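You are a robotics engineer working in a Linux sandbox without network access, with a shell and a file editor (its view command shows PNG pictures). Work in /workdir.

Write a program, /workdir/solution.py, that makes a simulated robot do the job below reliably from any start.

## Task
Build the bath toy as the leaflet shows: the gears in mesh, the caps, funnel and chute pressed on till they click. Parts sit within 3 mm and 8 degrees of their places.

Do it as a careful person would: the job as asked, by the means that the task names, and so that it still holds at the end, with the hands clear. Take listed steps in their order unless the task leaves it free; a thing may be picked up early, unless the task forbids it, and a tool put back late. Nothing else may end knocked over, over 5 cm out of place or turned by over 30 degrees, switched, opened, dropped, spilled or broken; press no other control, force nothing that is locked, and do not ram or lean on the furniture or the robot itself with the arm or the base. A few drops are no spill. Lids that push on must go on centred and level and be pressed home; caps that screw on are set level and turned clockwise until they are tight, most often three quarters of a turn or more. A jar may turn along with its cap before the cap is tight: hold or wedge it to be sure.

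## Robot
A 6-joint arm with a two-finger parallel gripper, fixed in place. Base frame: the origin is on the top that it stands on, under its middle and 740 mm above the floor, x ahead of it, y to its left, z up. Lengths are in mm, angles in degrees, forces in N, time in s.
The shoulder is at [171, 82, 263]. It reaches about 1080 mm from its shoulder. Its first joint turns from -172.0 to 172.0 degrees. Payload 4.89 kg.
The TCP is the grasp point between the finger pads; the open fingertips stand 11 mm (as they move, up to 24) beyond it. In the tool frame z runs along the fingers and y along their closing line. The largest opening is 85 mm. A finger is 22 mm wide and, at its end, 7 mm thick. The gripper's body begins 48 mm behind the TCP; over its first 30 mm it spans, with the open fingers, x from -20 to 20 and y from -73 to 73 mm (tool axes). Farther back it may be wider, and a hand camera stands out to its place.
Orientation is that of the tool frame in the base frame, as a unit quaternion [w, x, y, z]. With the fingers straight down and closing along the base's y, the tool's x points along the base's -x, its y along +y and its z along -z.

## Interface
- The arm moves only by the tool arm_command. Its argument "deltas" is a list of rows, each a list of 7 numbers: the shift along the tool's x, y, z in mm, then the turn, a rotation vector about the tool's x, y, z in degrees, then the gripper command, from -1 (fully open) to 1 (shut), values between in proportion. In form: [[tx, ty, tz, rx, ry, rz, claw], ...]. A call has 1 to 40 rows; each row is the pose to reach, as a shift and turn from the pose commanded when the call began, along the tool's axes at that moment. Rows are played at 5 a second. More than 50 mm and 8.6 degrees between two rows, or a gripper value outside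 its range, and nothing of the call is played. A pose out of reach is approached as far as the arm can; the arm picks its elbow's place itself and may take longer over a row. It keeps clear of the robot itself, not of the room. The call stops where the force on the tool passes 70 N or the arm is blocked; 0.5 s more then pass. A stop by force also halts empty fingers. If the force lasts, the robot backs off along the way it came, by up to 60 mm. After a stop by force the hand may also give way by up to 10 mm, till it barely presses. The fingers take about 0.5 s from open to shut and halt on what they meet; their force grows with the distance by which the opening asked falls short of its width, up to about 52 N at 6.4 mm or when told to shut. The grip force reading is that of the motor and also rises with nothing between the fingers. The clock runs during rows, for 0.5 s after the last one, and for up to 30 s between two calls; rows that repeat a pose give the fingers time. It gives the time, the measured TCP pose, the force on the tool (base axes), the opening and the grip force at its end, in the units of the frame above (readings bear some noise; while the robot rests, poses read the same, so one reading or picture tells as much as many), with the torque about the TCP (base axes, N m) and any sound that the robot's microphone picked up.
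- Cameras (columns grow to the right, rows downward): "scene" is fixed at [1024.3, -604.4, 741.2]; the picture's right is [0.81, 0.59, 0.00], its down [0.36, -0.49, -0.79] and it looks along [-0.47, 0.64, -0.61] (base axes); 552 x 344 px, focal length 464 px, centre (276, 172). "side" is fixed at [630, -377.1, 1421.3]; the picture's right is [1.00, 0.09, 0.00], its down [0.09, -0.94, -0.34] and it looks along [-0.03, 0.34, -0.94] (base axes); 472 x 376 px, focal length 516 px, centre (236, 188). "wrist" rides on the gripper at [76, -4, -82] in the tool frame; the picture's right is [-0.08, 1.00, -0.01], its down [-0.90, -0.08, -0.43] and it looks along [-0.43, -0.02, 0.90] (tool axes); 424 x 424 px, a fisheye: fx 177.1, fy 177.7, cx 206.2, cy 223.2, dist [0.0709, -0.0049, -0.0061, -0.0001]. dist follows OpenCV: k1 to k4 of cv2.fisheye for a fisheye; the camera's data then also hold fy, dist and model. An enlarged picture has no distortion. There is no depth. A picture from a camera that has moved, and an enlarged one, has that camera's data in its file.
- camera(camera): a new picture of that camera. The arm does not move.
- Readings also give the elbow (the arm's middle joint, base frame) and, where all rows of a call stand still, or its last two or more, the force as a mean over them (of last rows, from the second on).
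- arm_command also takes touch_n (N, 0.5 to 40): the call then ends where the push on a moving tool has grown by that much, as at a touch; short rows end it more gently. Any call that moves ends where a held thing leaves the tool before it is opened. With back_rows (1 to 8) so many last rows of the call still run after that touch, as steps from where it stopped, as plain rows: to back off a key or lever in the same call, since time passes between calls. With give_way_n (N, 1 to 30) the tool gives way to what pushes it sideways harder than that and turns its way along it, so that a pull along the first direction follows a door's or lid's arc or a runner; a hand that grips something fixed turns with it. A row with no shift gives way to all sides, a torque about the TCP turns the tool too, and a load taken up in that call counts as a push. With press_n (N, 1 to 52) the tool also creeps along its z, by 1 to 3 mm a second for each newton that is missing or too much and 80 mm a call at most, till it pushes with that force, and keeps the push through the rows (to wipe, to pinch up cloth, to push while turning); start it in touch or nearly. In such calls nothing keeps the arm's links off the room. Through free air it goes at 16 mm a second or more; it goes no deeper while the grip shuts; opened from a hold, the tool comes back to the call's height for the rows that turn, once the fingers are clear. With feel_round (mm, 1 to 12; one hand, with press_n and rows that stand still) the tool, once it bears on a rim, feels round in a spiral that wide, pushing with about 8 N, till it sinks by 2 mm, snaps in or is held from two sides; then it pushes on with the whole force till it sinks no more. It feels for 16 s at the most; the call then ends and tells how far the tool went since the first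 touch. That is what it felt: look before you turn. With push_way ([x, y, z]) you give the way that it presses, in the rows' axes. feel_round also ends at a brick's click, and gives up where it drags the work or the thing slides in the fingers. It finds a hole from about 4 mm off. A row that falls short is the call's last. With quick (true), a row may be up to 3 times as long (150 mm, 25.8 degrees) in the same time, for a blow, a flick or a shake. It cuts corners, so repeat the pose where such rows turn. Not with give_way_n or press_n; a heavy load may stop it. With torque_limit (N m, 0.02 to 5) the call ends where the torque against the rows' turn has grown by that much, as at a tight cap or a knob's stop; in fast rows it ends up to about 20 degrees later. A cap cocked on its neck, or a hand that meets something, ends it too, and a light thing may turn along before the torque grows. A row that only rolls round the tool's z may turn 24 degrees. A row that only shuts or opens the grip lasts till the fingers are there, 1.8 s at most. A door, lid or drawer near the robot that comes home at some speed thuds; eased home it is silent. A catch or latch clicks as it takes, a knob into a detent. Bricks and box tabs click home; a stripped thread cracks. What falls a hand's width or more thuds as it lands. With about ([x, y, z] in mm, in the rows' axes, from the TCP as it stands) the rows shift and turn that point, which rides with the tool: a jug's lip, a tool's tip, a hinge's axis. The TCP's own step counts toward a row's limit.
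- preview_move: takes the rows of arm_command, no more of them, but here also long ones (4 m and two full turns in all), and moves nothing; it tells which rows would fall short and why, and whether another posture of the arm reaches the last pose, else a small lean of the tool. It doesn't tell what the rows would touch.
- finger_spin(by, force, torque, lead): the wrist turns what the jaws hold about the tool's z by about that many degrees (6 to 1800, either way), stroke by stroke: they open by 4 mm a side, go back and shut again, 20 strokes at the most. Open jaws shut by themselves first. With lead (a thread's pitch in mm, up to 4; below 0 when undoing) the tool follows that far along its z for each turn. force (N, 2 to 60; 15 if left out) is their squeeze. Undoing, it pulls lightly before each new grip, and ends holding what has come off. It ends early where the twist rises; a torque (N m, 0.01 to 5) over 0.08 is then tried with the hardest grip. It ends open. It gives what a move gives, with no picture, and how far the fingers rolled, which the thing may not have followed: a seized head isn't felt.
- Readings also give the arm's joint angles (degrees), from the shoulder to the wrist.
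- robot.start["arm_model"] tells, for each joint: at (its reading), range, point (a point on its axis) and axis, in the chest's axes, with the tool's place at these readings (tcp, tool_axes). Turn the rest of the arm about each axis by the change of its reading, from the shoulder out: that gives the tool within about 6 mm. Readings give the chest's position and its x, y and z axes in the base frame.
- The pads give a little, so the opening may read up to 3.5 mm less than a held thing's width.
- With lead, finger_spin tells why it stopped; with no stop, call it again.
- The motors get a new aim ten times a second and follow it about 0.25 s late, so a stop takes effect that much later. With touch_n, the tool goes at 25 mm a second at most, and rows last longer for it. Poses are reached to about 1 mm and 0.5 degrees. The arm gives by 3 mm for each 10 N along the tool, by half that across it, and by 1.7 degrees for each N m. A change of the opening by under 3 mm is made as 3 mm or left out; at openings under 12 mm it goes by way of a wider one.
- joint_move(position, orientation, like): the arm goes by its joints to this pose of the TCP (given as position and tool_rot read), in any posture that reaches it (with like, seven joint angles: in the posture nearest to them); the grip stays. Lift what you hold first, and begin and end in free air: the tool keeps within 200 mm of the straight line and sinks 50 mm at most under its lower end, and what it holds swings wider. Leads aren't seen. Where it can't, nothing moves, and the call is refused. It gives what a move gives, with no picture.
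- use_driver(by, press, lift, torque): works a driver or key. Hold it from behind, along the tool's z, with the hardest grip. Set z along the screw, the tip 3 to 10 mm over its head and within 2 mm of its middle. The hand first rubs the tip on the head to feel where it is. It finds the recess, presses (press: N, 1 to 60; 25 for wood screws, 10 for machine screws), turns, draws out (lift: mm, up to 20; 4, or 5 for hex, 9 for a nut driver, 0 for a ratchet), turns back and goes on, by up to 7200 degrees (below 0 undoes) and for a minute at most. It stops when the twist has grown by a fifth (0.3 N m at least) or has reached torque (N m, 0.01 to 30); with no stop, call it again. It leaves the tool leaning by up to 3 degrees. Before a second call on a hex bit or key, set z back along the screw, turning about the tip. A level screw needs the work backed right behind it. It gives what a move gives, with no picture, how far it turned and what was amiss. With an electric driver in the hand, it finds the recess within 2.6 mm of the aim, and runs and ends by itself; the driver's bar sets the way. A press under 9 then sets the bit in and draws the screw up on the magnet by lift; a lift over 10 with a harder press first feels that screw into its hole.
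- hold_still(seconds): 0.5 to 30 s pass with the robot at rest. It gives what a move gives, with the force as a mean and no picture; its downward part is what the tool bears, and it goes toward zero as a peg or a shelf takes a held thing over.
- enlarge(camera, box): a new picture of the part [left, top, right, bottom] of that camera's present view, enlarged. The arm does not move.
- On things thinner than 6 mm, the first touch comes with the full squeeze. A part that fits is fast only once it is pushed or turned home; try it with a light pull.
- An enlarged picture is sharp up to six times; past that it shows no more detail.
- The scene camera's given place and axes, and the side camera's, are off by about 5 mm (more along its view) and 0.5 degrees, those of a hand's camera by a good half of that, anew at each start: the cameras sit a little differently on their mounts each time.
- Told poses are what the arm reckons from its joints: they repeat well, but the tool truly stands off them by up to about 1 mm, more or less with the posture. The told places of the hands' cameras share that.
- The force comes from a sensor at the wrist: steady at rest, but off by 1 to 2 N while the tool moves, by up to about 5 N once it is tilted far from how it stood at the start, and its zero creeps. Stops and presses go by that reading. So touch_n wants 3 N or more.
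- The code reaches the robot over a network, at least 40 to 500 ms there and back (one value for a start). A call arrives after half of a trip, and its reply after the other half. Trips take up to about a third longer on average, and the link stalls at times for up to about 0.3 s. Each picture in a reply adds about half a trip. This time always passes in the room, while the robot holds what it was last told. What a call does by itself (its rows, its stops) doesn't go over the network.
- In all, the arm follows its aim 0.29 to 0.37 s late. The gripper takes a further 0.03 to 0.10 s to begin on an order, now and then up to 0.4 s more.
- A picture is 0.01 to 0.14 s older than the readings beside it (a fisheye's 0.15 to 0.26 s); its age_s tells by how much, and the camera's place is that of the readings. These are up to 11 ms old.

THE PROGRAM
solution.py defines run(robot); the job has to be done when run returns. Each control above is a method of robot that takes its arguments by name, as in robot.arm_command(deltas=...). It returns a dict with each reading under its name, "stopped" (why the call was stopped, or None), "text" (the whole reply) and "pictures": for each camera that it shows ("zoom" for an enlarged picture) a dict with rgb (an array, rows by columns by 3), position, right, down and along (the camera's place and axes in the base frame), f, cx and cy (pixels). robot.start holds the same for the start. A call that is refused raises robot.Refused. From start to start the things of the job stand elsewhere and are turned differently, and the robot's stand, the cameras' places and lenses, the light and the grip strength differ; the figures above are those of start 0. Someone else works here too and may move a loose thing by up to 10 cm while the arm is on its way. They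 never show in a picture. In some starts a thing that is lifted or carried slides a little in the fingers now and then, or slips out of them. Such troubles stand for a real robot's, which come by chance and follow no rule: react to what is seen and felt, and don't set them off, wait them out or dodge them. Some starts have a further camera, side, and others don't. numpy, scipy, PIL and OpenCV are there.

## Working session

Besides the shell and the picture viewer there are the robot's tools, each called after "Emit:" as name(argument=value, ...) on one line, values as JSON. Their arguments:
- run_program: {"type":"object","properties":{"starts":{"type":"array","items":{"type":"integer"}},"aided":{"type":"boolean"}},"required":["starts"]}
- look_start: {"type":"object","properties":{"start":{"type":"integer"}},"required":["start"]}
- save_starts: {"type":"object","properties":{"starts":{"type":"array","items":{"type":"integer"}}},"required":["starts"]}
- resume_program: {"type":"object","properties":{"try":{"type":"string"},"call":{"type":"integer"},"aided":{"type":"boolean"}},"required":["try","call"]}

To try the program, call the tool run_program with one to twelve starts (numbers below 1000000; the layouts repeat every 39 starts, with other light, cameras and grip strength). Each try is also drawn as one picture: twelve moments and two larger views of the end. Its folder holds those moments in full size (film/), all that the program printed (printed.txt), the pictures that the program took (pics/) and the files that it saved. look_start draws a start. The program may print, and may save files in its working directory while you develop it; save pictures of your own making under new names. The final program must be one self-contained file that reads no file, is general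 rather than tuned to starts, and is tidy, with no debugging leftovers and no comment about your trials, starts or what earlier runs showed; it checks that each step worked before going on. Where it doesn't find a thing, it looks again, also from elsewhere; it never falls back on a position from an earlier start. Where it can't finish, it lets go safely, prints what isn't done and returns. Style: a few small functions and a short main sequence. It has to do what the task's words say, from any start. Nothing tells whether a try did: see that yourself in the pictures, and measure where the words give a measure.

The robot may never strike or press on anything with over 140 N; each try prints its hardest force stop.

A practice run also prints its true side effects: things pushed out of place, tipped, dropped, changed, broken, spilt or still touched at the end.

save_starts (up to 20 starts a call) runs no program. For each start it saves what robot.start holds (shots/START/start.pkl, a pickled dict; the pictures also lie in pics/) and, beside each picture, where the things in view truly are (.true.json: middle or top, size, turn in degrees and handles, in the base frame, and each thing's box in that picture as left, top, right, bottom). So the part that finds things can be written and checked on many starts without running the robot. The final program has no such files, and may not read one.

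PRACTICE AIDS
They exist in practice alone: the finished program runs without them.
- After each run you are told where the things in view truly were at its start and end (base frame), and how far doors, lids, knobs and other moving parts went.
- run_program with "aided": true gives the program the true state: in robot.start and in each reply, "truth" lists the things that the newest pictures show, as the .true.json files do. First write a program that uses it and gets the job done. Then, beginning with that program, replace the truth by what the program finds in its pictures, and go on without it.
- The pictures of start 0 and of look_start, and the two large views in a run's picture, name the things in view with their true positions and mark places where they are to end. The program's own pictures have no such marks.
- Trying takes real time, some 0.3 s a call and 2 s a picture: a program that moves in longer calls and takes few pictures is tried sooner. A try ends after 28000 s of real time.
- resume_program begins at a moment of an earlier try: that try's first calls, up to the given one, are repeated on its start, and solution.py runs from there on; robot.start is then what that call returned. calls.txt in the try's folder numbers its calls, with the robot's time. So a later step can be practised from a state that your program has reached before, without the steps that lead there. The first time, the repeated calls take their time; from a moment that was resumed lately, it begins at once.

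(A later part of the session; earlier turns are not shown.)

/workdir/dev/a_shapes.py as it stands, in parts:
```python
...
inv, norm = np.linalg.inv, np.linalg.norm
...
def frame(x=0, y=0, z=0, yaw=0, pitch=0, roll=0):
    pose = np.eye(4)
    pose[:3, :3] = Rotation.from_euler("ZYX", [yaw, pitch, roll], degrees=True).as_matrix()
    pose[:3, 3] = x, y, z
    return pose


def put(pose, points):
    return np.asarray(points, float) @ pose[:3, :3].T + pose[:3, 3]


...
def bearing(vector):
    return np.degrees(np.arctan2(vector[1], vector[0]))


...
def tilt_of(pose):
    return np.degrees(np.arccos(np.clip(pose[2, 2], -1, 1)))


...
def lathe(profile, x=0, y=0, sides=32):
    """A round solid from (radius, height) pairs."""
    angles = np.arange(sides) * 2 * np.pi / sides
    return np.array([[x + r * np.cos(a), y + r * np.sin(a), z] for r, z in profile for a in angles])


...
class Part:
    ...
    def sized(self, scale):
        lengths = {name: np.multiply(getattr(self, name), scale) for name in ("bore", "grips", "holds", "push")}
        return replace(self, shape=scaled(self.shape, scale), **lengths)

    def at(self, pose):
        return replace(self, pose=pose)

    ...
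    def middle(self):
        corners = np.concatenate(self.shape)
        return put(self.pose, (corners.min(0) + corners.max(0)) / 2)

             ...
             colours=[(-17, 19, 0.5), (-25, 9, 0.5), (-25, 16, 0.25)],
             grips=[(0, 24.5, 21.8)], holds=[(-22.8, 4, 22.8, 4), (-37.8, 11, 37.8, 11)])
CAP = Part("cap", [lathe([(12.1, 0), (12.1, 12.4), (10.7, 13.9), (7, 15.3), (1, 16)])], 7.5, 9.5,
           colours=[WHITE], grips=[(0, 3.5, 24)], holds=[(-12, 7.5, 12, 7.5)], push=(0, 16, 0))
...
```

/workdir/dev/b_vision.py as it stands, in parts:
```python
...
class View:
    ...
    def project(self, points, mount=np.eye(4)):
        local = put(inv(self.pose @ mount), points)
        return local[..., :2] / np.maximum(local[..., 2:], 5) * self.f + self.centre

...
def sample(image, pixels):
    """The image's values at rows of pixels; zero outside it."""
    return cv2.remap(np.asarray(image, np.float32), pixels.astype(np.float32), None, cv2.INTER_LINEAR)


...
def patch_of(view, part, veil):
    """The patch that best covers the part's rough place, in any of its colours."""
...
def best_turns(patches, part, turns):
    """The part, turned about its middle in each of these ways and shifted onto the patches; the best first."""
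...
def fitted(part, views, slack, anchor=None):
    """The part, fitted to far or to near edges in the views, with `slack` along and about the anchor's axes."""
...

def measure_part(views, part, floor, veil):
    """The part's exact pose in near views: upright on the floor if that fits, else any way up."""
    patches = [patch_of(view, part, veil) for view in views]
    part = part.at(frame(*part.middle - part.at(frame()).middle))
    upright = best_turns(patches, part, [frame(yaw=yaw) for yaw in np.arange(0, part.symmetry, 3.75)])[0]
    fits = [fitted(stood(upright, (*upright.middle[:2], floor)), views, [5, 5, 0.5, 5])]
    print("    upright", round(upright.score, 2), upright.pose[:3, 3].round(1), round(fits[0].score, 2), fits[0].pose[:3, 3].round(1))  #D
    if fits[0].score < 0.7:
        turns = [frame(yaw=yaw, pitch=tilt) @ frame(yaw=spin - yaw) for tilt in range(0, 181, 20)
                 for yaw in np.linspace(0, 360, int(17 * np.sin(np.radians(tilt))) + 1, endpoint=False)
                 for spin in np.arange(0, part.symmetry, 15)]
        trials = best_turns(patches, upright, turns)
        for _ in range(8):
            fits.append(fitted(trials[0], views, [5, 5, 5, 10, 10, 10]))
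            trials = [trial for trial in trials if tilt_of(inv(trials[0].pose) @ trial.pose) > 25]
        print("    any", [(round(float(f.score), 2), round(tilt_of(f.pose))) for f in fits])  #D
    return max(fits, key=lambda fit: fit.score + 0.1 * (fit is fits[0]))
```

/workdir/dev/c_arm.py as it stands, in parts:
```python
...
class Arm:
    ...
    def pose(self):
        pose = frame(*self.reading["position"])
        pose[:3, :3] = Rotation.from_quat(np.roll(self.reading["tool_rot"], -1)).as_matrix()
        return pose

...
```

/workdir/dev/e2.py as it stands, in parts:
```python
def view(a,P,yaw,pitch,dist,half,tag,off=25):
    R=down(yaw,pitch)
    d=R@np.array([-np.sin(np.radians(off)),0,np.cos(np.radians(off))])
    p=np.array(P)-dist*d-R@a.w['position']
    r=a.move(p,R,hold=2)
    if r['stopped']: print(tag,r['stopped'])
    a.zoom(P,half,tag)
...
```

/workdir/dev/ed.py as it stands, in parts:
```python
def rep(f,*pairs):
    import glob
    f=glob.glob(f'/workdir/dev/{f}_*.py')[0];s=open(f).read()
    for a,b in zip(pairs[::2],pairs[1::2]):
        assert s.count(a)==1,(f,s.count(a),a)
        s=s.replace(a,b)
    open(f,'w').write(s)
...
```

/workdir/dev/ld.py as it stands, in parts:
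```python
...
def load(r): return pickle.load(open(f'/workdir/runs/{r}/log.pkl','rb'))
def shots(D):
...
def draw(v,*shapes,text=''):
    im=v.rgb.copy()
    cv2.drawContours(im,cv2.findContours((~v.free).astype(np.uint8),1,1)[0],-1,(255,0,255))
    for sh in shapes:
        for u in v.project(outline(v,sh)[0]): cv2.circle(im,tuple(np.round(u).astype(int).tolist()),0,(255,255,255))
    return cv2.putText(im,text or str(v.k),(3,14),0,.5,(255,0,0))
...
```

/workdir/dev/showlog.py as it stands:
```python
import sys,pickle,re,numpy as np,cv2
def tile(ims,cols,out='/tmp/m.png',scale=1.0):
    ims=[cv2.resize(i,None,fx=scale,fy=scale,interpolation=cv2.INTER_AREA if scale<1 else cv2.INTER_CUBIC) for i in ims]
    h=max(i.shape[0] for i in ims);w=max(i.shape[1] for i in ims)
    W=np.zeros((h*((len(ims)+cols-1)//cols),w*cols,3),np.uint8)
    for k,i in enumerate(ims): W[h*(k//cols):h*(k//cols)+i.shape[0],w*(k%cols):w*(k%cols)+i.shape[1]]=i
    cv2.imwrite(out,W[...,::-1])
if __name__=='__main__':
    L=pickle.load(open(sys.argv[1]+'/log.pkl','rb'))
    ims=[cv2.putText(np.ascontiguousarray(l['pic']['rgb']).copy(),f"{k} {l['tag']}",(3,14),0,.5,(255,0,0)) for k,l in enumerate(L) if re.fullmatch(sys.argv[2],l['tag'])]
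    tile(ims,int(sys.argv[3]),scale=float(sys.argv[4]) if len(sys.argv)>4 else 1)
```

```bash
cd /workdir && cat dev/f_plan.py dev/g_job.py dev/z_wrap.py
```

```text
# ---------------------------------------------------------------- choosing a grip

OPEN_BY, LOOSE_BY = 13, 7  # how much wider than a part the jaws open to take it and to leave it
CARRY = 90  # the nominal height of a carried part's underside


@dataclass
class Grip:
    tool: np.ndarray  # the tool's pose in the part's frame
    width: float
    cost: float = 0

    @property
    def opening(self):
        return min(self.width + OPEN_BY, 85)


def grips(part, pitches):
    """The ways to hold the part with the fingers leaning by one of these angles."""
    yaws, rolls = ((0, 180), range(-20, 21, 10)) if part.symmetry == 360 else (range(0, 360, 15), (0,))
    for rank, (y, floor, width) in enumerate(part.grips):
        for yaw, pitch, roll, aside in product(yaws, pitches, rolls if any(pitches) else (0,), (0, -4, 4)):
            shift, lean = np.clip(pitch / 6, -5, 5), np.radians(abs(pitch))
            pivot = frame(0, y, floor + 6 * np.cos(lean) + (11 - abs(shift)) * np.sin(lean), yaw)
            tool = pivot @ frame(aside, pitch=pitch, roll=roll) @ DOWN @ frame(shift, 0, 6 - fingertip(width))
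            yield Grip(tool, width, 4 * rank + abs(pitch) / 3 + 2 * abs(roll) + abs(aside))


def upright_lean(part, tool):
    """How far the hand has to lean to stand the part up; on an end, if it is held by its top and bottom."""
    lies = [(0, 0)] if abs(tool[2, 1]) < 0.5 else part.fallen[1:]
    ups = [(frame(0, 0, 0, 0, *lie) @ tool)[2] for lie in lies]
    return min([bearing((-up[2], up[0])) for up in ups], key=abs)


def side_grips(arm, part):
    """The ways to hold a part from any side that is up; those that soonest stand it up cost the least."""
    body = Obstacles(part.shape)
    yaws = (0,) if part.symmetry == 360 else bearing(part.pose[2]) + np.arange(0, 180, 22.5)
    for (y1, z1, y2, z2), yaw, pitch, flip in product(part.holds, yaws, range(-175, 180, 10), (0, 180)):
        width, roll = np.hypot(y2 - y1, z2 - z1), bearing((y2 - y1, z2 - z1))
        pads = frame(yaw=yaw) @ frame(0, (y1 + y2) / 2, (z1 + z2) / 2, roll=roll) @ frame(pitch=pitch) @ DOWN
        lean = 180 - tilt_of(part.pose @ pads)
        for shift, depth in product((0, -4, 4, -8, 8), (8, 4)) if lean < 63 else ():
            tool = pads @ frame(shift, 0, depth - fingertip(width), flip)
            if body.clearance(arm.hand(tool, width + LOOSE_BY)) > 1:
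                effort = max(abs(upright_lean(part, tool)), 45) + max(lean, 45) / 2 + roll
                yield Grip(tool, width, effort + abs(shift) - depth)


def backed(tool, height):
    """The tool's pose, drawn back along its fingers till it is that much higher."""
    return tool @ frame(z=height / min(tool[2, 2], -0.5))


def has_room(arm, obstacles, tool, gap, lift):
    """Whether the arm can come down to that pose from `lift` higher up."""
    if obstacles.clearance(np.concatenate([arm.hand(backed(tool, z), gap) for z in (0, lift / 4, lift / 2)])) < 0.5:
        return False
    low, high = arm.solve(tool), arm.solve(backed(tool, lift))
    return (low is not None and high is not None and abs(low - high).max() < 90
            and obstacles.clearance(arm.balls(low, gap)) > 0 and obstacles.clearance(arm.balls(high, gap)) > 8)


def way_out(bench, part):
    """The least level shift that draws the part out from under the board, the stand or the paddle wheel."""
    def plan(solids):
        return cv2.convexHull(np.concatenate(solids)[:, :2].astype(np.float32))

    wheel = [other.solids[2] for other in bench.built.values() if other.name == WHEEL.name]
    pairs = [(plan(low), plan([roof + rim for rim in lathe([(3, 0)], sides=8)]))
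             for roof in bench.on_board(SLAB) + ROBOT_STAND[:1] + wheel
             if (low := [solid for solid in part.solids if solid[:, 2].min() < roof[:, 2].min() + 1])]
    for shift in sorted(np.float32(list(product(range(-60, 61, 2), repeat=2))), key=norm):
        if not any(cv2.intersectConvexConvex(low + shift, roof)[0] > 0 for low, roof in pairs):
            return frame(*shift)
    return frame()


def lift_of(bench, part):
    return max(bench.height(CARRY) - part.corners[:, 2].min(), 20)


def free_places(bench, part):
    """Upright poses for the part on bare table, the nearest first."""
    obstacles = bench.obstacles(but=part)
    points = put(bench.board, box(range(-400, 401, 40), range(-280, 161, 40), (0,)))
    ring = np.concatenate([lathe([(r, 12)], sides=16) for r in np.linspace(5, part.radius + 35, 6)])
    points = [p for p in points if 400 < norm(p[:2]) < 800 and obstacles.clearance(as_balls(p + ring)) > 10]
    return [frame(*point) for point in sorted(points, key=lambda point: norm(point - part.middle))[:12:2]]


def set_down(arm, bench, obstacles, part, grip, place, turns):
    """The part's pose at that place, in the first of the turns that leaves the arm room; else None."""
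    def roll(goal):
        tools = [pose @ grip.tool for pose in (part.pose, goal)]
        return abs(wrap(np.subtract(*[bearing(tool[:, 1]) - bearing(tool[:, 3]) for tool in tools])))

    lift = lift_of(bench, part.at(place))
    goals = sorted([frame(*place[:3, 3], turn) @ frame(*-place[:3, 3]) @ place for turn in turns], key=roll)
    return next((goal for goal in goals if has_room(arm, obstacles, goal @ grip.tool, grip.width + LOOSE_BY, lift)), None)


def usable_grips(arm, bench, obstacles, part, candidates):
    """Those grips for which the arm has room where the part lies, the best first."""
    options, freed = [], part.moved(way_out(bench, part)).corners
    for grip in candidates:
        tool = part.pose @ grip.tool
        room = obstacles.clearance(arm.hand(tool, grip.opening))
        if room > 0.5:
            roll = abs(wrap(bearing(tool[:, 1]) - bearing(arm.pose[:, 1])))
            options.append((grip.cost - 1.5 * min(room, 6) + roll / 90, grip))
    for _, grip in sorted(options, key=lambda option: option[0]):
        tool = part.pose @ grip.tool
        lifted = np.concatenate([freed + (backed(tool, z) - tool)[:3, 3] for z in range(10, 70, 10)])
        if (tilt_of(tool) > 170 or obstacles.clearance(as_balls(lifted)) > 0) and has_room(
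                arm, obstacles, tool, grip.opening, lift_of(bench, part)):
            yield grip


def straight_plans(arm, bench, obstacles, part, seat):
    """The grips that bring the part to its seat, each with the part's pose there."""
    for grip in usable_grips(arm, bench, obstacles, part, grips(part, [0])):
        goal = set_down(arm, bench, obstacles, part, grip, seat, np.arange(0, 360, part.symmetry))
        if goal is not None:
            yield grip, goal


def detours(arm, bench, obstacles, part, seat):
    """The grips that bring the part to a place where it can be gripped better, each with its pose there."""
    places = free_places(bench, part)
    turns = bearing(seat[:, 0]) + np.arange(-90, 91 if part.symmetry == 360 else 270, 30)
    for grip in islice(usable_grips(arm, bench, obstacles, part, grips(part, range(-60, 61, 12))), 40):
        for place in places:
            goal = set_down(arm, bench, obstacles, part, grip, place, turns)
            if goal is not None and any(straight_plans(arm, bench, obstacles, part.at(goal), seat)):
                yield grip, goal
                break


def rightings(arm, bench, obstacles, part, seat):
    """The grips that turn a fallen part as far toward upright as the hand can lean, each with its pose then."""
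    places = free_places(bench, part)
    options = product(islice(usable_grips(arm, bench, obstacles, part, side_grips(arm, part)), 60), (60, 52, 42))
    for grip, most in sorted(options, key=lambda option: option[0].cost - option[1]):
        turned = DOWN @ frame(pitch=np.clip(upright_lean(part, grip.tool), -most, most)) @ inv(grip.tool)
        resting = stood(part.at(turned), (0, 0, 0)).pose
        for place in places:
            goal = set_down(arm, bench, obstacles, part, grip, place @ resting, range(0, 360, 30))
            if goal is not None:
                yield grip, goal
                break


def choose_grip(arm, bench, part, seat):
    """A grip, the pose to which it brings the part, and the arm's way to above the part."""
    arm.jaws(part.grips[0][2] + OPEN_BY)
    for plans in (straight_plans, detours, rightings):
        for grip, goal in islice(plans(arm, bench, bench.obstacles(but=part), part, seat), 15):
            tool = part.pose @ grip.tool
            way = route(arm, bench.obstacles(), backed(tool, lift_of(bench, part)), [backed(tool, z) for z in (30, -2)])
            if way is not None:
                return grip, goal, way
    raise Trouble(f"the {part.name} can't be gripped where it lies")


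# ---------------------------------------------------------------- handling parts

def take(arm, bench, part, grip):
    """Grips the part, after a last look at it, and lifts it."""
    if abs(arm.gap - grip.opening) > 2:
        arm.jaws(grip.opening)
    arm.line(backed(part.pose @ grip.tool, 40))
    now = fitted(part, [arm.zoom(part.middle, part.radius + 20, ROBOT_STAND[:1])], [2, 2, 0, 2])
    print("  last look", (now.middle - part.middle).round(1), round(now.score, 2))  #D
    if now.score < 0.5 * part.score or norm(now.middle - part.middle) > 4:
        raise Trouble(f"the {part.name} has moved")
    tool = frame(*(now.middle - part.middle) / 2) @ part.pose @ grip.tool
    arm.settle(backed(tool, 30))
    free = arm.line(tool, 5, touch_n=6)
    if norm((arm.pose - tool)[:3, 3]) > 3:
        raise Trouble(f"the fingers did not get down beside the {part.name}")
    if not free:
        arm.rise(2)
    held = part.at(inv(arm.pose) @ tool @ inv(grip.tool))
    for gap in (grip.width - 1, 0):
        arm.jaws(gap)
        if abs(arm.gap - grip.width) > 4 or norm(arm.reading["wrist_force"]) > 20:
            raise Trouble(f"the fingers missed the {part.name}")
    arm.held = held
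    bench.loose.remove(part)
    freed = frame(z=1) @ way_out(bench, part) @ arm.pose
    for pose in (freed, backed(freed, lift_of(bench, part))):
        if not arm.line(pose, 5, touch_n=10):
            raise Trouble(f"the {part.name} could not be lifted")


def look_in_hand(arm):
    """Measures how the part sits in the fingers: as it was gripped, or slid and turned between the pads."""
    held, pads = arm.held.moved(arm.pose), arm.pose @ frame(z=fingertip(arm.gap) - 8)
    view = arm.zoom(held.middle, held.radius + 15)
    kept = fitted(held, [view], [1, 1, 0, 2], pads)
    across = frame(yaw=bearing(pads[:, 1]))
    turns = [across @ frame(roll=tilt) @ inv(across) for tilt in range(-40, 41, 5)]
    slid = [fitted(part, [view], [5, 1, 5, 5, 10], pads) for part in (kept, best_turns([patch_of(view, held, [])], held, turns)[0])]
    if held.name == CAP.name: slid = [fitted(kept, [view], [5, 1, 5], pads)]
    arm.robot.truth_in_hand(arm)  #D
    for f in [kept] + slid:  #D
        print("  in hand", round(f.score, 2), (inv(pads) @ f.pose @ inv(held.pose) @ pads)[:3, 3].round(1), turn_of(inv(pads) @ f.pose @ inv(held.pose) @ pads).round(1))  #D
    unmoved = norm(kept.middle - held.middle) < 1.8
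    best = max([kept] + slid, key=lambda part: part.score + 0.15 * (part is kept and unmoved))
    arm.robot.extra.setdefault("drawn", []).append((len(arm.robot.log), best.solids))  #D
    if best.score < 0.3:
        raise Trouble(f"the {held.name} does not sit right in the fingers")
    arm.held = best.moved(inv(arm.pose))


def bring(arm, bench, goal, above):
    """Carries the held part to that height above its goal and lines it up."""
    def tool(height):
        return frame(z=height) @ goal @ inv(arm.held.pose)

    follow(arm, route(arm, bench.obstacles(), tool(lift_of(bench, arm.held.at(goal)))))
    if not arm.line(tool(above + 6), 5, touch_n=6):
        arm.rise(10)
    if arm.gap < 8:
        raise Trouble(f"the {arm.held.name} has slipped out")
    look_in_hand(arm)
    arm.settle(tool(above), arm.held.pose[:3, 3], 0.5)


def lower(arm, goal):
    """Lowers the held part till it bears on something; tells how far above its goal that is."""
    def short():
        return (arm.pose @ arm.held.pose)[2, 3] - goal[2, 3]

    arm.line(frame(z=-short() - 4) @ arm.pose, 3, touch_n=6)
    print("  lower", round(short(), 1), ((arm.pose @ arm.held.pose)[:2, 3] - goal[:2, 3]).round(1))  #D
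    if arm.gap < 8:
        raise Trouble(f"the {arm.held.name} has slipped out")
    return short()


def release(arm):
    """Opens the fingers and rises clear; gives the part as it was left."""
    part, arm.held = arm.held and arm.held.moved(arm.pose), None
    arm.jaws(arm.gap + LOOSE_BY + 1)
    arm.line(backed(arm.pose, 60), 12)
    arm.jaws(85)
    return part


def put_down(arm, bench, goal):
    follow(arm, route(arm, bench.obstacles(), frame(z=50) @ goal @ inv(arm.held.pose)))
    lower(arm, goal)
    bench.loose.insert(0, release(arm))


def slip_on(arm, seat):
    """Lowers the held part over its post, turning a gear till its teeth drop into mesh."""
    part, short = arm.held, lower(arm, seat)
    if short > part.bore - 2.5:
        arm.play([arm.pose] * 5, press_n=9, feel_round=4)
        print("  feel", arm.reading.get("the tool went since the first touch"))  #D
        arm.rise(1.5)
        short = lower(arm, seat)
    if short > part.bore - 2.5:
        raise Trouble(f"the {part.name} does not go over its post")
    for _ in range(9 if part.teeth else 0):
        if short < 3.5:
            return
        spin = frame(z=2.5, yaw=np.copysign(6.5, arm.reading["joint angles"][6]))
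        axle = frame(*(arm.pose @ part.pose)[:3, 3])
        arm.line(axle @ spin @ inv(axle) @ arm.pose)
        short = lower(arm, seat)


def press(arm, forces):
    """Pushes down harder and harder till something has clicked, and once more; tells whether it did."""
    for force in forces:
        arm.play([arm.pose] * 6, press_n=force)
        if arm.clicked:
            arm.play([arm.pose] * 6, press_n=max(force, 20))
            return True
    return False


def press_home(arm, bench, part):
    """Presses on the part with the fingertips."""
    y, height, gap = part.push
    obstacles = bench.obstacles()
    tools = [part.pose @ frame(0, y, height + fingertip(gap), yaw) @ DOWN for yaw in range(90, 450, 180 if gap else 30)]
    tools = [tool for tool in tools if has_room(arm, obstacles, backed(tool, 3), gap, 50)]
    if not tools:
        raise Trouble(f"there is no room to press the {part.name}")
    tool = min(tools, key=lambda tool: norm(turn_of(inv(arm.pose) @ tool)))
    arm.jaws(gap)
    follow(arm, route(arm, bench.obstacles(also=[part]), frame(z=50) @ tool))
    arm.settle(frame(z=12) @ tool)
    arm.line(frame(z=-3) @ tool, 3, touch_n=5)
    press(arm, (14, 24, 30, 35, 41, 46, 50, 52))
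    print("  pressed", arm.clicked, (arm.pose - tool)[:3, 3].round(1))  #D
    arm.rise(60)
    arm.jaws(85)


def inspect(arm, bench, part):
    """The part as it is seen on its seat; None if two looks don't show it there."""
    spins = [part.at(part.pose @ frame(yaw=yaw)) for yaw in np.arange(0, part.symmetry % 360 + 1, 3.75)]
    for turn in (0, np.copysign(80, arm.reading["joint angles"][6])):
        go_look(arm, bench.obstacles(also=[part]), part.middle, 220, 28, bearing(arm.pose[:, 1]) - 90 + turn)
        view = arm.zoom(part.middle, part.radius + 20)
        seen = fitted(max(spins, key=lambda spin: agreement(view, spin.solids)), [view], [1, 1, 5, 3])
        print("  inspect", (seen.middle - part.middle).round(1), round(seen.score, 2))  #D
        if seen.score > 0.45 and norm(seen.middle - part.middle) < 4.5:
            return seen
    return None


def mount(arm, bench, seat):
    """Puts the held part on its seat and lets go of it; tells whether it was pressed home."""
    bring(arm, bench, seat, arm.held.bore + 4)
    slip_on(arm, seat)
    home = len(arm.held.push) and press(arm, (10, 18, 24))
    release(arm)
    return home


def recover(arm, bench):
    """Frees the hand after a mishap and looks at what lies under it and on the board."""
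    if arm.held and arm.gap > 8:
        with suppress(Trouble):
            arm.rise(lift_of(bench, arm.held.moved(arm.pose)))
            part, grip = arm.held.moved(arm.pose), Grip(inv(arm.held.pose), arm.gap)
            for place in free_places(bench, part):
                goal = set_down(arm, bench, bench.obstacles(), part, grip, place, range(0, 360, 30))
                if goal is not None:
                    follow(arm, route(arm, bench.obstacles(), frame(z=50) @ goal @ grip.tool))
                    break
        with suppress(Trouble):
            lower(arm, bench.board)
    below = [*put(arm.pose, [0, 0, 20])[:2], bench.height(0)]
    release(arm)
    scan(arm, bench, below, 330)
    scan(arm, bench, bench.board[:3, 3], turn=40)


def fetch(arm, bench, seated):
    """Brings a loose part of that kind to the seat, by way of a handier place if need be."""
    for _ in range(6):
        part = find_part(arm, bench, seated)
        grip, goal, way = choose_grip(arm, bench, part, seated.pose)
        print("  grip", round(180 - tilt_of(grip.tool)), grip.cost, goal[:3, 3].round())  #D
        follow(arm, way)
        take(arm, bench, part, grip)
        if np.allclose(goal[:, 3], seated.pose[:, 3]):
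            return mount(arm, bench, goal)
        put_down(arm, bench, goal)


def add_part(arm, bench, step, doubt):
    """Does one step of the leaflet, beginning anew after a mishap. In doubt, it looks at the seat first."""
    kind, *place, yaw = step
    seated = kind.sized(bench.scale).at(bench.board @ frame(*np.multiply(place, bench.scale), yaw))
    for attempt in range(8):
        print("STEP", kind.name)  #D
        try:
            seen = (doubt or attempt) and inspect(arm, bench, seated)
            home = not seen and fetch(arm, bench, seated)
            if not (seen := seen or inspect(arm, bench, seated)):
                raise Trouble(f"the {kind.name} is not on its seat")
            bench.loose = [part for part in bench.loose if norm(part.middle[:2] - seen.middle[:2]) > 25]
            if kind.push and not home:
                press_home(arm, bench, seated)
                if not (arm.clicked or doubt):
                    raise Trouble(f"the {kind.name} did not click")
            return seen
        except Trouble as trouble:
            print(f"Trying again: {trouble}")
            recover(arm, bench)
    raise Trouble(f"the {kind.name} could not be fitted")


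def build(arm, bench):
    """Goes through the leaflet; where something is heard to pop off, through the pressed parts once more."""
    for rounds in range(4):
        for step in STEPS:
            arm.heard = ""
            if step not in bench.built or rounds and step[0].push:
                bench.built.pop(step, None)
                bench.built[step] = add_part(arm, bench, step, rounds > 0)
            if "pop" in arm.heard:
                break
        else:
            return
    raise Trouble("parts keep popping off")


def run(robot):
    arm, bench = Arm(robot), None
    try:
        bench = find_board(arm)
        measure_board(arm, bench)
        for place in NEAR_PLACES:
            scan(arm, bench, put(bench.board, [*place, 0]))
        build(arm, bench)
        print("The bath toy is built.")
    except Trouble as trouble:
        left = [step[0].name for step in STEPS if not (bench and step in bench.built)]
        print(f"Not done: {', '.join(left)} ({trouble}).")
    arm.rise(40)


import pickle as _pickle, time as _time, sys as _sys, io as _io, builtins as _b
np.set_printoptions(suppress=True)
_run = run
_KN={'stopped','text','t','position','tool_rot','wrist_force','wrist_torque','finger_gap','grasp_force','joint angles','elbow',"joints allow a turn about the tool's z of",'chest position','chest axes','pictures','mean force','truth'}
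class _Proxy:
    def __init__(s, robot, out):
        s.robot, s.start, s.Refused, s.log, s.tag, s.extra, s.out = robot, robot.start, robot.Refused, [], '', {}, out
    def truth_in_hand(s, arm):
        t=s.log[-1]['r'].get('truth')
        if not t: return
        t=t['things'] if isinstance(t,dict) else t
        h=arm.held.moved(arm.pose);c=h.corners;m=(c.min(0)+c.max(0))/2 if h.symmetry<360 else h.middle
        t=min(t,key=lambda t:norm(np.subtract(t['centre'],m)))
        s.out.write(f"  TRUTH {t['name']} d{(arm.pose[:3,:3].T@np.subtract(t['centre'],m)).round(1)} tilt {t['tilt']}\n")
    def __getattr__(s, name):
        def f(**kw):
            st=[];fr=_sys._getframe(1)
            while fr and fr.f_code.co_name!='run': st.append(fr.f_code.co_name);fr=fr.f_back
            try: r = getattr(s.robot, name)(**kw)
            except s.Refused as e:
                s.out.write(f'REFUSED {name} {e}\n');s.log.append(dict(name=name,kw=kw,r=None,err=str(e),tag=s.tag,stack=st));raise
            s.log.append(dict(name=name, kw=kw, r=r, tag=s.tag, stack=st))
            if name=='arm_command' or r.get('heard'):
                s.out.write(f"    #{len(s.log)} t{r['t']} {'<'.join(st[:3])} n{len(kw.get('deltas',[]))} { {k:v for k,v in kw.items() if k!='deltas'} or ''} p{r['position']} f{r['wrist_force']} g{r['finger_gap']} {(r['stopped'] or '')[:70]} { {k:v for k,v in r.items() if k not in _KN and not k.startswith('stopped')} or ''}\n")
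            elif name=='enlarge': s.out.write(f"    #{len(s.log)} pic {'<'.join(st[1:3])}\n")
            return r
        return f
def run(robot):
    global print
    out=_io.StringIO();p = _Proxy(robot,out);t=_time.process_time()
    print=lambda *a,**k:_b.print(*a,file=out)
    try: _run(p)
    finally:
        _pickle.dump(dict(start=robot.start, log=p.log, **p.extra), open('log.pkl', 'wb'))
        open('trace.txt','w').write(out.getvalue())
        _b.print('\n'.join(l[:150] for l in out.getvalue().splitlines() if l.startswith(('Trying','REFUSED','Not done','The bath')))[-450:],'cpu',round(_time.process_time()-t))
```

```bash
cd /workdir && cat dev/ld.py dev/ed.py dev/vs.py dev/tt.py dev/mk.sh dev/mkt.sh; cat dev/tip.txt; ls; ls runs* tries* 2>/dev/null | tail -20
```

```text
import sys,pickle,time,glob;sys.path.insert(0,'/workdir/dev')
from showlog import tile
exec(''.join(open(f).read() for f in sorted(glob.glob('/workdir/dev/[a-y]_*.py'))))
np.set_printoptions(suppress=True,precision=2,linewidth=200)
def load(r): return pickle.load(open(f'/workdir/runs/{r}/log.pkl','rb'))
def shots(D):
    last=D['start']
    for k,c in enumerate(D['log']):
        r=c['r']
        if not r: continue
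        if 'position' in r: last=r
        if 'zoom' in r['pictures']:
            a=Arm.__new__(Arm);a.reading=last
            hand=[s+2*np.sign(s-s.mean(0)) for s in hand_shape(a.gap)]
            v=View(r['pictures']['zoom'],D.get('mount',np.eye(4)),D.get('white',(1,1,1)),placed(a.pose,hand));v.rgb=np.ascontiguousarray(r['pictures']['zoom']['rgb']);v.tag=c['tag'];v.k=k+1;v.tool=a.pose;v.stack=c['stack'];v.gap=a.gap
            yield v
def draw(v,*shapes,text=''):
    im=v.rgb.copy()
    cv2.drawContours(im,cv2.findContours((~v.free).astype(np.uint8),1,1)[0],-1,(255,0,255))
    for sh in shapes:
        for u in v.project(outline(v,sh)[0]): cv2.circle(im,tuple(np.round(u).astype(int).tolist()),0,(255,255,255))
    return cv2.putText(im,text or str(v.k),(3,14),0,.5,(255,0,0))
SH={'paddle wheel':(WHEEL,np.eye(4)),'large gear':(LARGE_GEAR,np.eye(4)),'small gear':(SMALL_GEAR,np.eye(4)),'hub cap':(CAP,np.eye(4)),'toy funnel':(FUNNEL,frame(0,-5.8)),'water chute':(CHUTE,frame(-4.7,-12,0,-14))}
def true_part(t,sc):
    o=SH[t['name']][1].copy();o[:3,3]*=sc
    return SH[t['name']][0].sized(sc).at(frame(*t['centre'][:2],t['foot_top_z'][0],t['yaw'])@o)
OLD=['008_start0','008_start1','008_start18','008_start21','008_start24','009_start32','009_start19','009_start35','007_start28']
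class _R:
    def preview_move(s,**k): return {}
def things(D,k):
    out={}
    for c in D['log'][:k]:
        t=c['r'] and c['r'].get('truth')
        if t: out=t['things'] if isinstance(t,dict) else t
    return out
def state(D,k,nbuilt):
    r=_R();r.start=D['start'];arm=Arm(r);arm.jaws=lambda g:0;arm.mount=D['mount'];arm.white=D['white']
    arm.reading=[c['r'] for c in D['log'][:k] if c['r'] and 'joint angles' in c['r']][-1]
    b=Bench(D['board'],D['scale']);b.leaflet=D['leaflet']
    for st in STEPS[:nbuilt]:
        kind,*place,yaw=st;b.built[st]=kind.sized(b.scale).at(b.board@frame(*np.multiply(place,b.scale),yaw))
    return arm,b
def rep(f,*pairs):
    import glob
    f=glob.glob(f'/workdir/dev/{f}_*.py')[0];s=open(f).read()
    for a,b in zip(pairs[::2],pairs[1::2]):
        assert s.count(a)==1,(f,s.count(a),a)
        s=s.replace(a,b)
    open(f,'w').write(s)
def redef(f,name,new):
    import glob,re
    f=glob.glob(f'/workdir/dev/{f}_*.py')[0];s=open(f).read()
    m=re.search(r'^( *)(def|class) '+name+r'\b.*\n(?:(?:\1 +.*|)\n)*',s,re.M);assert m,name
    body=m.group(0);tail=body[len(body.rstrip('\n')):]
    open(f,'w').write(s[:m.start()]+(new.strip('\n')+tail if new.strip() else '')+s[m.end():])
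__name__='x'
exec(open('/workdir/dev/tscan.py').read())
ims=[]
for a in sys.argv[1].split(','):
    r,s,k=a.split(':');run=f'{r}_start{s}';k=int(k);D=load(run)
    arm,b=state(D,k,built_at(D,run)[k]);v=bview(arm,b,D,k);b.notice(v)
    ims.append(draw(v,*[p.solids for p in b.loose],text=a))
tile(ims,int(sys.argv[2]),scale=float(sys.argv[3]))
"""condensed trace with the true tilt at each find"""
import sys,pickle,re,numpy as np
run=sys.argv[1].replace(':','_start');D=pickle.load(open(f'/workdir/runs/{run}/log.pkl','rb'));k=1;on=len(sys.argv)<3
for l in open(f'/workdir/runs/{run}/trace.txt'):
    m=re.match(r' +#(\d+)',l)
    if m: k=int(m[1]);continue
    if not on and re.search(sys.argv[2],l): on=True
    if not on: continue
    l=re.sub(r' +',' ',l.strip())
    if l.startswith('found'):
        t=D['log'][k-1]['r'].get('truth');t=t['things'] if isinstance(t,dict) else t
        p=np.array(re.search(r'\[(.*)\]',l)[1].split(),float)
        print(f'\n#{k}',l[6:],end=' ')
        if t: t=min(t,key=lambda t:np.linalg.norm(t['centre']-p));print('TRUE',t['tilt'],end=' ')
    elif l.startswith('grip'): print('g'+l.split()[1],end=' ')
    elif l.startswith(('last look','lower','inspect')): print(l.split()[0][:3]+l.split()[1 if l[1]=='o' else -1],end=' ')
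    elif l.startswith(('Trying','TIP','Not')): print('|',l.replace('Trying again: the ','')[:50],end=' ')
print()
cd /workdir; cat dev/[a-z]_*.py > solution.py; python3 -m pyflakes solution.py 2>/dev/null | head; python3 -c "import runpy;runpy.run_path('solution.py')"; wc -l solution.py
cd /workdir; sed "s/PLANS/$1/" dev/tip.txt > /tmp/tip.py; cat dev/[a-g]_*.py /tmp/tip.py dev/z_wrap.py > solution.py


def tip(arm, bench, part, A):
    obstacles = bench.obstacles(but=part)
    cands = [g for g in [*side_grips(arm, part), *grips(part, range(-60, 61, 6))] if 180 - tilt_of(A @ g.tool) < 63]
    for g in cands: g.cost = max(180 - tilt_of(A @ g.tool), 180 - tilt_of(part.pose @ g.tool))
    for grip in usable_grips(arm, bench, obstacles, part, cands):
        for place in free_places(bench, part):
            goal = set_down(arm, bench, obstacles, part, grip, place @ frame(z=-part.at(A).corners[:, 2].min()) @ A, range(0, 360, 30))
            if goal is not None: break
        else: continue
        tool = part.pose @ grip.tool
        way = route(arm, bench.obstacles(), backed(tool, lift_of(bench, part)), [backed(tool, z) for z in (30, -2)])
        if way:
            follow(arm, way); take(arm, bench, part, grip); put_down(arm, bench, goal); bench.loose[0].score = 2
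            return bench.loose[0]
    raise Trouble("no tip plan")


_build = build
def build(arm, bench):
    P, R = lambda a: frame(pitch=a), lambda a: frame(roll=a)
    plans = PLANS
    plan = plans[int(arm.robot.start["position"][0] * 10) % len(plans)]
    for kind, turns in plan:
        try:
            for p in bench.loose: p.score = 0.41 if abs(norm(p.middle[:2]) - 580) > 170 else p.score
            bench.loose.sort(key=lambda p: -p.score)
            part = find_part(arm, bench, kind.sized(bench.scale))
            for k, A in enumerate(turns):
                print("TIP", kind.name, turn_of(A).round())
                if k:
                    seen = examine(arm, bench, part)
                    seen = seen if seen and seen.pose[:3, 2] @ part.pose[:3, 2] > 0 else part
                    part = bench.loose[0] = seen
                part = tip(arm, bench, part, A)
        except Trouble as t:
            print("Trying TIP failed", t); recover(arm, bench)
    print("TIPPED", len(arm.robot.log))
    _build(arm, bench)
dev
mont.py
pics
runs
shots
solution.py
start0
019_start10
019_start11
019_start12
019_start13
019_start14
019_start2
019_start4
019_start5
019_start6
019_start7
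019_start9
020_start16
020_start22
021_start21
021_start22
022_start15
022_start17
023_start18
023_start20
023_start23
```

```bash
cd /workdir && cat > /tmp/t1.py <<'E'
exec(open('/workdir/dev/ld.py').read())
D=load('023_start23')
V={v.k:v for v in shots(D)}
dr=dict(D['drawn'])
ims=[]
for ks in [(392,396),(496,500),(74,78),(449,453),(103,107)]:
    sol=dr[ks[1]]
    for k in ks:
        ims.append(draw(V[k],sol))
tile(ims,4,scale=0.7)
E
python3 /tmp/t1.py; python3 dev/tt.py 023:23 | cut -c1-220
```

```text
#78 cap [ 4.429e+02 -5.670e+02 -2.000e-01] tilt 0 score 1.0 TRUE 0 | TIP cap [ 0. 72. 0.] las1.0 low-0.5 | TIP cap [ 0. 155. 0.] 
#107 cap [ 280.6 -467.4 4.4] tilt 87 score 0.91 TRUE 84 las0.87 low0.1 
#140 paddle wheel [ 517.9 -202.9 9.6] tilt 0 score 1.0 TRUE 0 | TIP paddle wheel [ 0. 115. 0.] las0.68 | Trying TIP failed the fingers missed the paddle wh 
#173 chute [ 755.6 -653.4 5.1] tilt 0 score 0.86 TRUE 0 | TIP chute [-74. 62. 62.] las0.96 low-0.4 | TIP chute [-101. -0. -0.] 
#205 chute [ 226.4 -372.3 40.4] tilt 90 score 0.84 TRUE 90 las0.9 low-0.4 
#240 funnel [ 827.4 -332.6 7.3] tilt 0 score 0.94 TRUE 0 | TIP funnel [ 0. 95. 0.] las0.83 low0.5 | TIPPED 261 
#274 large gear [ 709.2 -381.4 9.5] tilt 0 score 0.93 TRUE 0 g0 las0.91 low1.5 ins0.92 
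#315 small gear [ 350.1 -383.1 9.6] tilt 0 score 0.72 TRUE 0 g0 las0.88 low1.4 ins0.75 
#357 paddle wheel [ 529.7 -198.7 9.6] tilt 0 score 0.99 TRUE 0 g0 las0.97 low1.2 ins0.9 
#396 cap [ 279.2 -464.6 3.1] tilt 0 score 1.0 TRUE 180 g0 las1.0 low12.9 low13.1 | cap does not go over its post low3.9 ins0.46 ins0.32 
#453 cap [ 514.7 -550.2 -0. ] tilt 0 score 1.0 TRUE 0 g0 las0.99 low7.3 low2.0 ins1.0 
#500 cap [ 533.4 -198. 3.2] tilt 0 score 0.99 TRUE 180 g0 las1.0 low12.9 low12.7 | cap does not go over its post low3.5 ins0.48 ins0.3 
#558 cap [ 280.3 -429. 3.1] tilt 0 score 0.99 g0 las1.0 low13.1 low13.1 | cap does not go over its post low3.5 ins0.46 ins0.29 
#617 cap [ 304.5 -312.2 3.1] tilt 0 score 0.99 TRUE 180 g0 las1.0 low13.0 low13.0 | cap does not go over its post low3.9 ins0.44 ins0.34 
#677 cap [ 304.3 -313.1 3.1] tilt 0 score 1.0 g0 las1.0 low13.3 low13.1 | cap does not go over its post low4.2 ins0.43 ins0.33 
#738 cap [ 304.9 -312. 3.2] tilt 0 score 0.96 TRUE 180 g0 las1.0 low13.3 low13.4 | cap does not go over its post low4.0 ins0.48 ins0.33 
#797 cap [ 305.9 -312.2 3.3] tilt 0 score 0.98 g0 las1.0 low13.2 low13.2 | cap does not go over its post low3.9 ins0.47 ins0.3 
#854 cap [ 305.7 -312.7 3.4] tilt 0 score 0.99 TRUE 180 g0 las1.0 low13.5 low13.7 | cap does not go over its post low4.3 ins0.45 ins0.32 
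#914 cap [ 305.6 -312.5 3.3] tilt 0 score 0.99 g0 las1.0 low13.2 low13.4 | cap does not go over its post low4.0 | Not done: cap, cap, chute, funnel (the cap could n 
```

View /tmp/m.png

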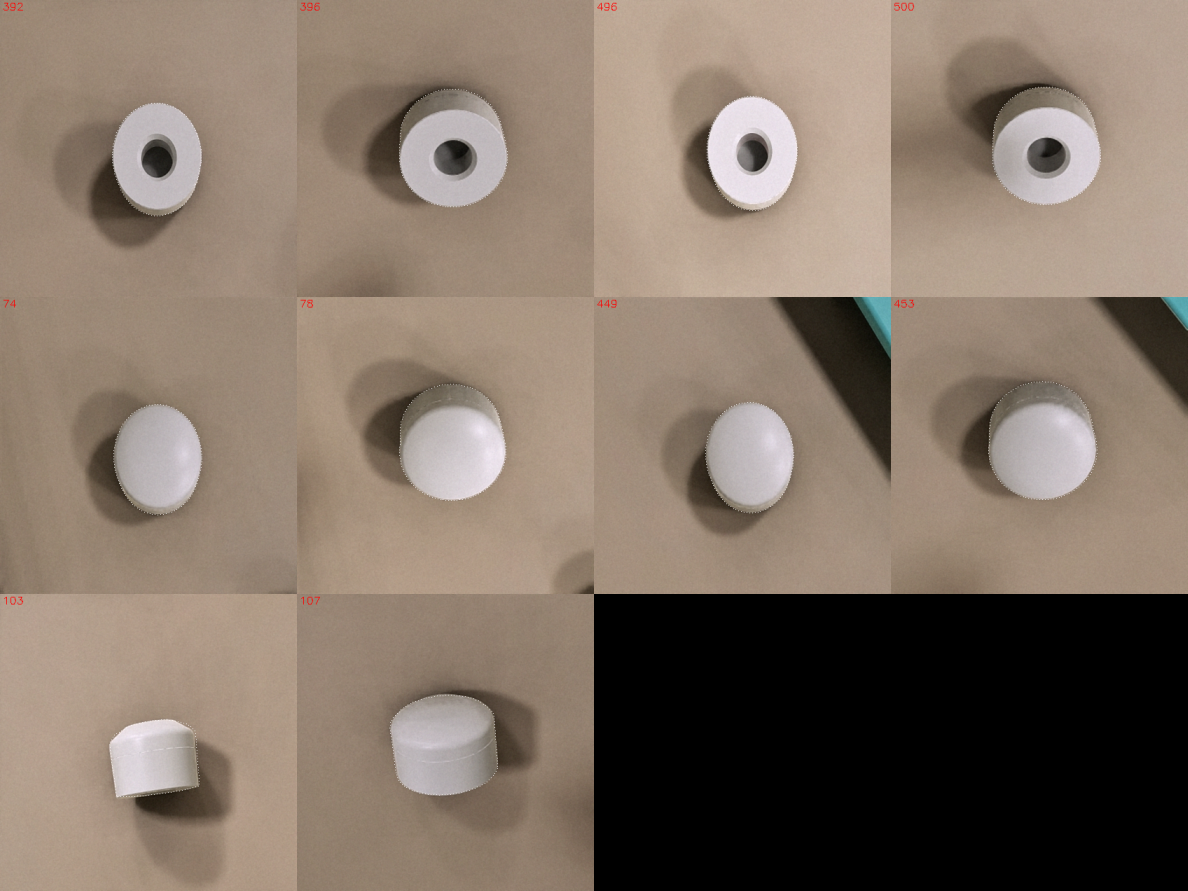

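```bash
cd /workdir && cat > /tmp/e.py <<'E'
exec(open('/workdir/dev/ed.py').read())
rep('b','''def measure_part(views, part, floor, veil):''','''def shows_bore(view, part):
    """Whether the part's underside is in view, with the dark bore in its middle."""
    bore, rim = (np.median(sample(view.value, view.project(put(part.pose, lathe([(r, 0)])))[None])) for r in (2, 8.5))
    eye = put(inv(part.pose), view.pose[:3, 3])
    return eye[2] > 0.5 * norm(eye) and bore < 0.75 * rim


def measure_part(views, part, floor, veil):''',
'''    return max(fits, key=lambda fit: fit.score + 0.1 * (fit is fits[0]))
''','''    best = max(fits, key=lambda fit: fit.score + 0.1 * (fit is fits[0]))
    flipped = best.at(best.pose @ frame(z=0.8 * best.shape[0][:, 2].max(), roll=180))
    if part.name == CAP.name and any(shows_bore(view, flipped) for view in views):
        return fitted(flipped, views, [2, 2, 2])
    return best
''')
E
python3 /tmp/e.py; cat > /tmp/t1.py <<'E'
exec(open('/workdir/dev/ld.py').read())
import os
for run in sorted(os.listdir('runs')):
    if run<'019' or not os.path.exists(f'runs/{run}/log.pkl'): continue
    D=load(run)
    if 'drawn' not in D: continue
    V={v.k:v for v in shots(D) if 'examine' in v.stack}
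    ks=sorted(V)
    out=[]
    for k,sol in D['drawn']:
        if k in V and len(sol)==1:
            # pose from solids
            sh=CAP.sized(D['scale']).shape[0];A=np.linalg.lstsq(np.c_[sh,np.ones(len(sh))],sol[0],rcond=None)[0].T
            p=CAP.sized(D['scale']).at(np.r_[A,[[0,0,0,1]]])
            fl=p.at(p.pose@frame(z=0.8*p.shape[0][:,2].max(),roll=180))
            rs=[]
            for v in (V[ks[ks.index(k)-1]],V[k]):
                b,r=(np.median(sample(v.value, v.project(put(fl.pose, lathe([(r, 0)])))[None])) for r in (2, 8.5))
                rs.append(round(float(b/r),2))
            out.append((k,round(tilt_of(p.pose)),min(rs)))
    print(run,out)
E
python3 /tmp/t1.py
```

```text
019_start1 []
019_start10 []
019_start11 []
019_start12 []
019_start13 []
019_start14 []
019_start2 []
019_start4 []
019_start5 []
019_start6 []
019_start7 []
019_start9 []
020_start16 [(78, 0, 0.98), (293, 0, 0.99), (323, 0, 0.99), (366, 0, 1.01), (409, 0, 0.99)]
020_start22 [(81, 0, 0.96), (337, 0, 1.01), (382, 0, 0.99), (395, 0, 0.95), (425, 0, 0.97), (478, 0, 0.96), (540, 0, 0.97), (614, 0, 0.96), (676, 0, 0.96), (738, 0, 0.96), (800, 0, 0.96), (862, 0, 0.96), (924, 0, 0.95)]
021_start21 [(78, 0, 0.99), (573, 0, 1.0), (614, 0, 0.99), (656, 0, 1.0)]
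021_start22 [(81, 0, 0.96), (296, 0, 0.95), (327, 0, 0.98), (367, 0, 1.02), (414, 0, 0.94), (446, 0, 0.97)]
022_start15 [(79, 0, 1.0), (434, 0, 1.01), (476, 0, 1.0), (518, 0, 1.0)]
022_start17 [(79, 0, 0.99), (407, 0, 1.0), (449, 0, 1.0), (491, 0, 1.0)]
023_start18 [(80, 0, 0.96), (323, 0, 1.0), (364, 0, 0.99), (419, 0, 1.01)]
023_start20 [(80, 0, 1.01), (356, 0, 1.01), (401, 0, 0.99), (443, 0, 1.0), (475, 0, 0.92)]
023_start23 [(78, 0, 0.98), (107, 87, 0.95), (396, 0, 0.16), (453, 0, 0.99), (500, 0, 0.24), (558, 0, 0.18), (617, 0, 0.18), (677, 0, 0.17), (738, 0, 0.17), (797, 0, 0.18), (854, 0, 0.17), (914, 0, 0.18)]
```

```bash
cd /workdir && cat > /tmp/e.py <<'E'
exec(open('/workdir/dev/ed.py').read())
rep('a','holds=[(-22.8, 4, 22.8, 4), (-37.8, 11, 37.8, 11)])','holds=[(-22.8, 4, 22.8, 4)])')
rep('g','''    across = frame(yaw=bearing(pads[:, 1]))
    turns = [across @ frame(roll=tilt) @ inv(across) for tilt in range(-40, 41, 5)]
    slid = [fitted(part, [view], [5, 1, 5, 5, 10], pads) for part in (kept, best_turns([patch_of(view, held, [])], held, turns)[0])]
    if held.name == CAP.name: slid = [fitted(kept, [view], [5, 1, 5], pads)]
''','''    if held.name == CAP.name:
        slid = [fitted(kept, [view], [5, 1, 5], pads)]
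    else:
        across = frame(yaw=bearing(pads[:, 1]))
        turns = [across @ frame(roll=tilt) @ inv(across) for tilt in range(-40, 41, 5)]
        turned = best_turns([patch_of(view, held, [])], held, turns)[0]
        slid = [fitted(part, [view], [5, 1, 5, 5, 10], pads) for part in (kept, turned)]
''')
E
python3 /tmp/e.py; sh dev/mk.sh; sed -n '255,265p' runs/023_start23/calls.txt | cut -c1-150; grep -c . runs/023_start23/calls.txt
```

```text
1404 solution.py
255 411.9 s arm_command
256 416.7 s arm_command
257 418.6 s arm_command
258 423.2 s arm_command
259 424.7 s arm_command
260 427.1 s arm_command
261 428.6 s arm_command
262 428.7 s preview_move
263 433.4 s arm_command
264 434.6 s arm_command
265 435.7 s hold_still
955
```

Emit:
resume_program(try="023_start23", call=261, aided=true)

```text
start 23: the program crashed; ended at 429 s after 0 calls; force stops 0; side effects: none; picture: runs/024_start23/film.png
truly, at the start (base frame, mm): paddle wheel middle [518.0, -203.0, 8.0], turned 18.0 degrees; large gear middle [709.0, -382.0, 8.0], turned 13.0 degrees; small gear middle [350.0, -384.0, 8.0], turned -27.0 degrees; hub cap middle [672.0, -480.0, -1.0], turned -103.0 degrees; hub cap middle [514.0, -551.0, -1.0], turned -175.0 degrees; hub cap middle [442.0, -568.0, -1.0], turned 125.0 degrees; toy funnel middle [827.0, -333.0, 6.0], turned 68.0 degrees; water chute middle [756.0, -657.0, 5.0], turned -125.0 degrees; leaflet middle [429.0, -720.0, 114.0], turned 157.0 degrees
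truly, at the end (base frame, mm): paddle wheel middle [530.0, -199.0, 8.0], turned 16.0 degrees; large gear middle [709.0, -382.0, 8.0], turned 13.0 degrees; small gear middle [350.0, -384.0, 8.0], turned -27.0 degrees; hub cap middle [672.0, -480.0, -1.0], turned -103.0 degrees; hub cap middle [514.0, -551.0, -1.0], turned -175.0 degrees; hub cap middle [279.0, -465.0, -1.0], turned 76.0 degrees; toy funnel middle [428.0, -25.0, 6.0], turned -89.0 degrees; water chute middle [213.0, -386.0, 6.0], turned -153.0 degrees
 cpu 0
Traceback (most recent call last):
  File "solution.py", line 1400, in run
    try: _run(p)
         ~~~~^^^
  File "solution.py", line 1355, in run
    arm, bench = Arm(robot), None
                 ~~~^^^^^^^
  File "solution.py", line 592, in __init__
    self.lens = robot.start["pictures"]["wrist"]
                ~~~~~~~~~~~~~~~~~~~~~~~^^^^^^^^^
KeyError: 'wrist'
```

```bash
cd /workdir && cat > /tmp/e.py <<'E'
exec(open('/workdir/dev/ed.py').read())
rep('z','''    global print
''','''    global print
    if 'wrist' not in robot.start['pictures']:
        for c in ('scene','wrist'): robot.start['pictures'].update(robot.camera(camera=c)['pictures'])
''')
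E
python3 /tmp/e.py; sh dev/mk.sh
```

```text
1406 solution.py
```

Emit:
resume_program(try="023_start23", call=261, aided=true)

```text
start 23: the program ran to its end; ended at 1513 s after 760 calls; force stops 0; side effects: none; picture: runs/025_start23/film.png
truly, at the start (base frame, mm): paddle wheel middle [518.0, -203.0, 8.0], turned 18.0 degrees; large gear middle [709.0, -382.0, 8.0], turned 13.0 degrees; small gear middle [350.0, -384.0, 8.0], turned -27.0 degrees; hub cap middle [672.0, -480.0, -1.0], turned -103.0 degrees; hub cap middle [514.0, -551.0, -1.0], turned -175.0 degrees; hub cap middle [442.0, -568.0, -1.0], turned 125.0 degrees; toy funnel middle [827.0, -333.0, 6.0], turned 68.0 degrees; water chute middle [756.0, -657.0, 5.0], turned -125.0 degrees; leaflet middle [429.0, -720.0, 114.0], turned 157.0 degrees
truly, at the end (base frame, mm): 
t
Trying again: the cap does not go over its post
Trying again: the cap does not go over its post
Trying again: the cap does not go over its post
Trying again: the cap does not go over its post
Trying again: the cap does not go over its post
Trying again: the cap does not go over its post
Trying again: the cap does not go over its post
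Trying again: the cap does not go over its post
Not done: cap, cap, chute, funnel (the cap could not be fitted). cpu 30
```

```bash
cd /workdir && python3 dev/tt.py 025:23 | cut -c1-220; sed -n '/^def shows_bore/,/^def measure_part/p' solution.py
```

```text
#80 large gear [ 709.2 -381.3 9.3] tilt 0 score 0.93 TRUE 0 g0 las0.92 low0.7 ins0.92 
#120 small gear [ 350.3 -383.2 8.8] tilt 0 score 0.72 TRUE 0 g0 las0.88 low0.2 ins0.7 
#161 paddle wheel [ 530. -198.7 9.7] tilt 0 score 0.98 TRUE 0 g0 las0.96 low1.1 ins0.9 
#199 cap [ 279.2 -464.5 3.7] tilt 0 score 1.0 TRUE 180 g0 las1.0 low13.5 low13.4 | cap does not go over its post low4.3 ins0.43 ins0.37 
#259 cap [ 514.6 -550.3 -0.5] tilt 0 score 1.0 TRUE 0 g0 las1.0 low8.7 low2.7 ins1.0 
#309 cap [ 534. -197.8 3.5] tilt 0 score 0.98 TRUE 180 g0 las1.0 low13.6 low13.6 | cap does not go over its post low4.2 ins0.41 ins0.29 
#366 cap [ 280.1 -429.8 2.7] tilt 0 score 1.0 TRUE 180 g0 las1.0 low12.8 low12.6 | cap does not go over its post low3.2 ins0.43 ins0.34 
#426 cap [ 305. -312.3 3.3] tilt 0 score 0.99 TRUE 180 g0 las1.0 low13.2 low13.2 | cap does not go over its post low4.0 ins0.43 ins0.29 
#483 cap [ 305. -312.7 2.7] tilt 0 score 0.99 g0 las1.0 low12.8 low13.0 | cap does not go over its post low3.6 ins0.43 ins0.31 
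#541 cap [ 305.4 -311.9 2.6] tilt 0 score 0.98 TRUE 180 g0 las1.0 low12.3 low12.6 | cap does not go over its post low3.1 ins0.43 ins0.29 
#598 cap [ 304.5 -311.3 3.3] tilt 0 score 0.99 g0 las1.0 low13.2 low13.2 | cap does not go over its post low3.9 ins0.43 ins0.3 
#658 cap [ 305.4 -312.4 3.2] tilt 0 score 1.0 g0 las1.0 low13.4 low13.3 | cap does not go over its post low4.0 ins0.48 ins0.34 
#718 cap [ 305.1 -312.8 3. ] tilt 0 score 1.0 g0 las1.0 low12.8 low12.9 | cap does not go over its post low3.8 | Not done: cap, cap, chute, funnel (the cap could n 
def shows_bore(view, part):
    """Whether the part's underside is in view, with the dark bore in its middle."""
    bore, rim = (np.median(sample(view.value, view.project(put(part.pose, lathe([(r, 0)])))[None])) for r in (2, 8.5))
    eye = put(inv(part.pose), view.pose[:3, 3])
    return eye[2] > 0.5 * norm(eye) and bore < 0.75 * rim


def measure_part(views, part, floor, veil):
```

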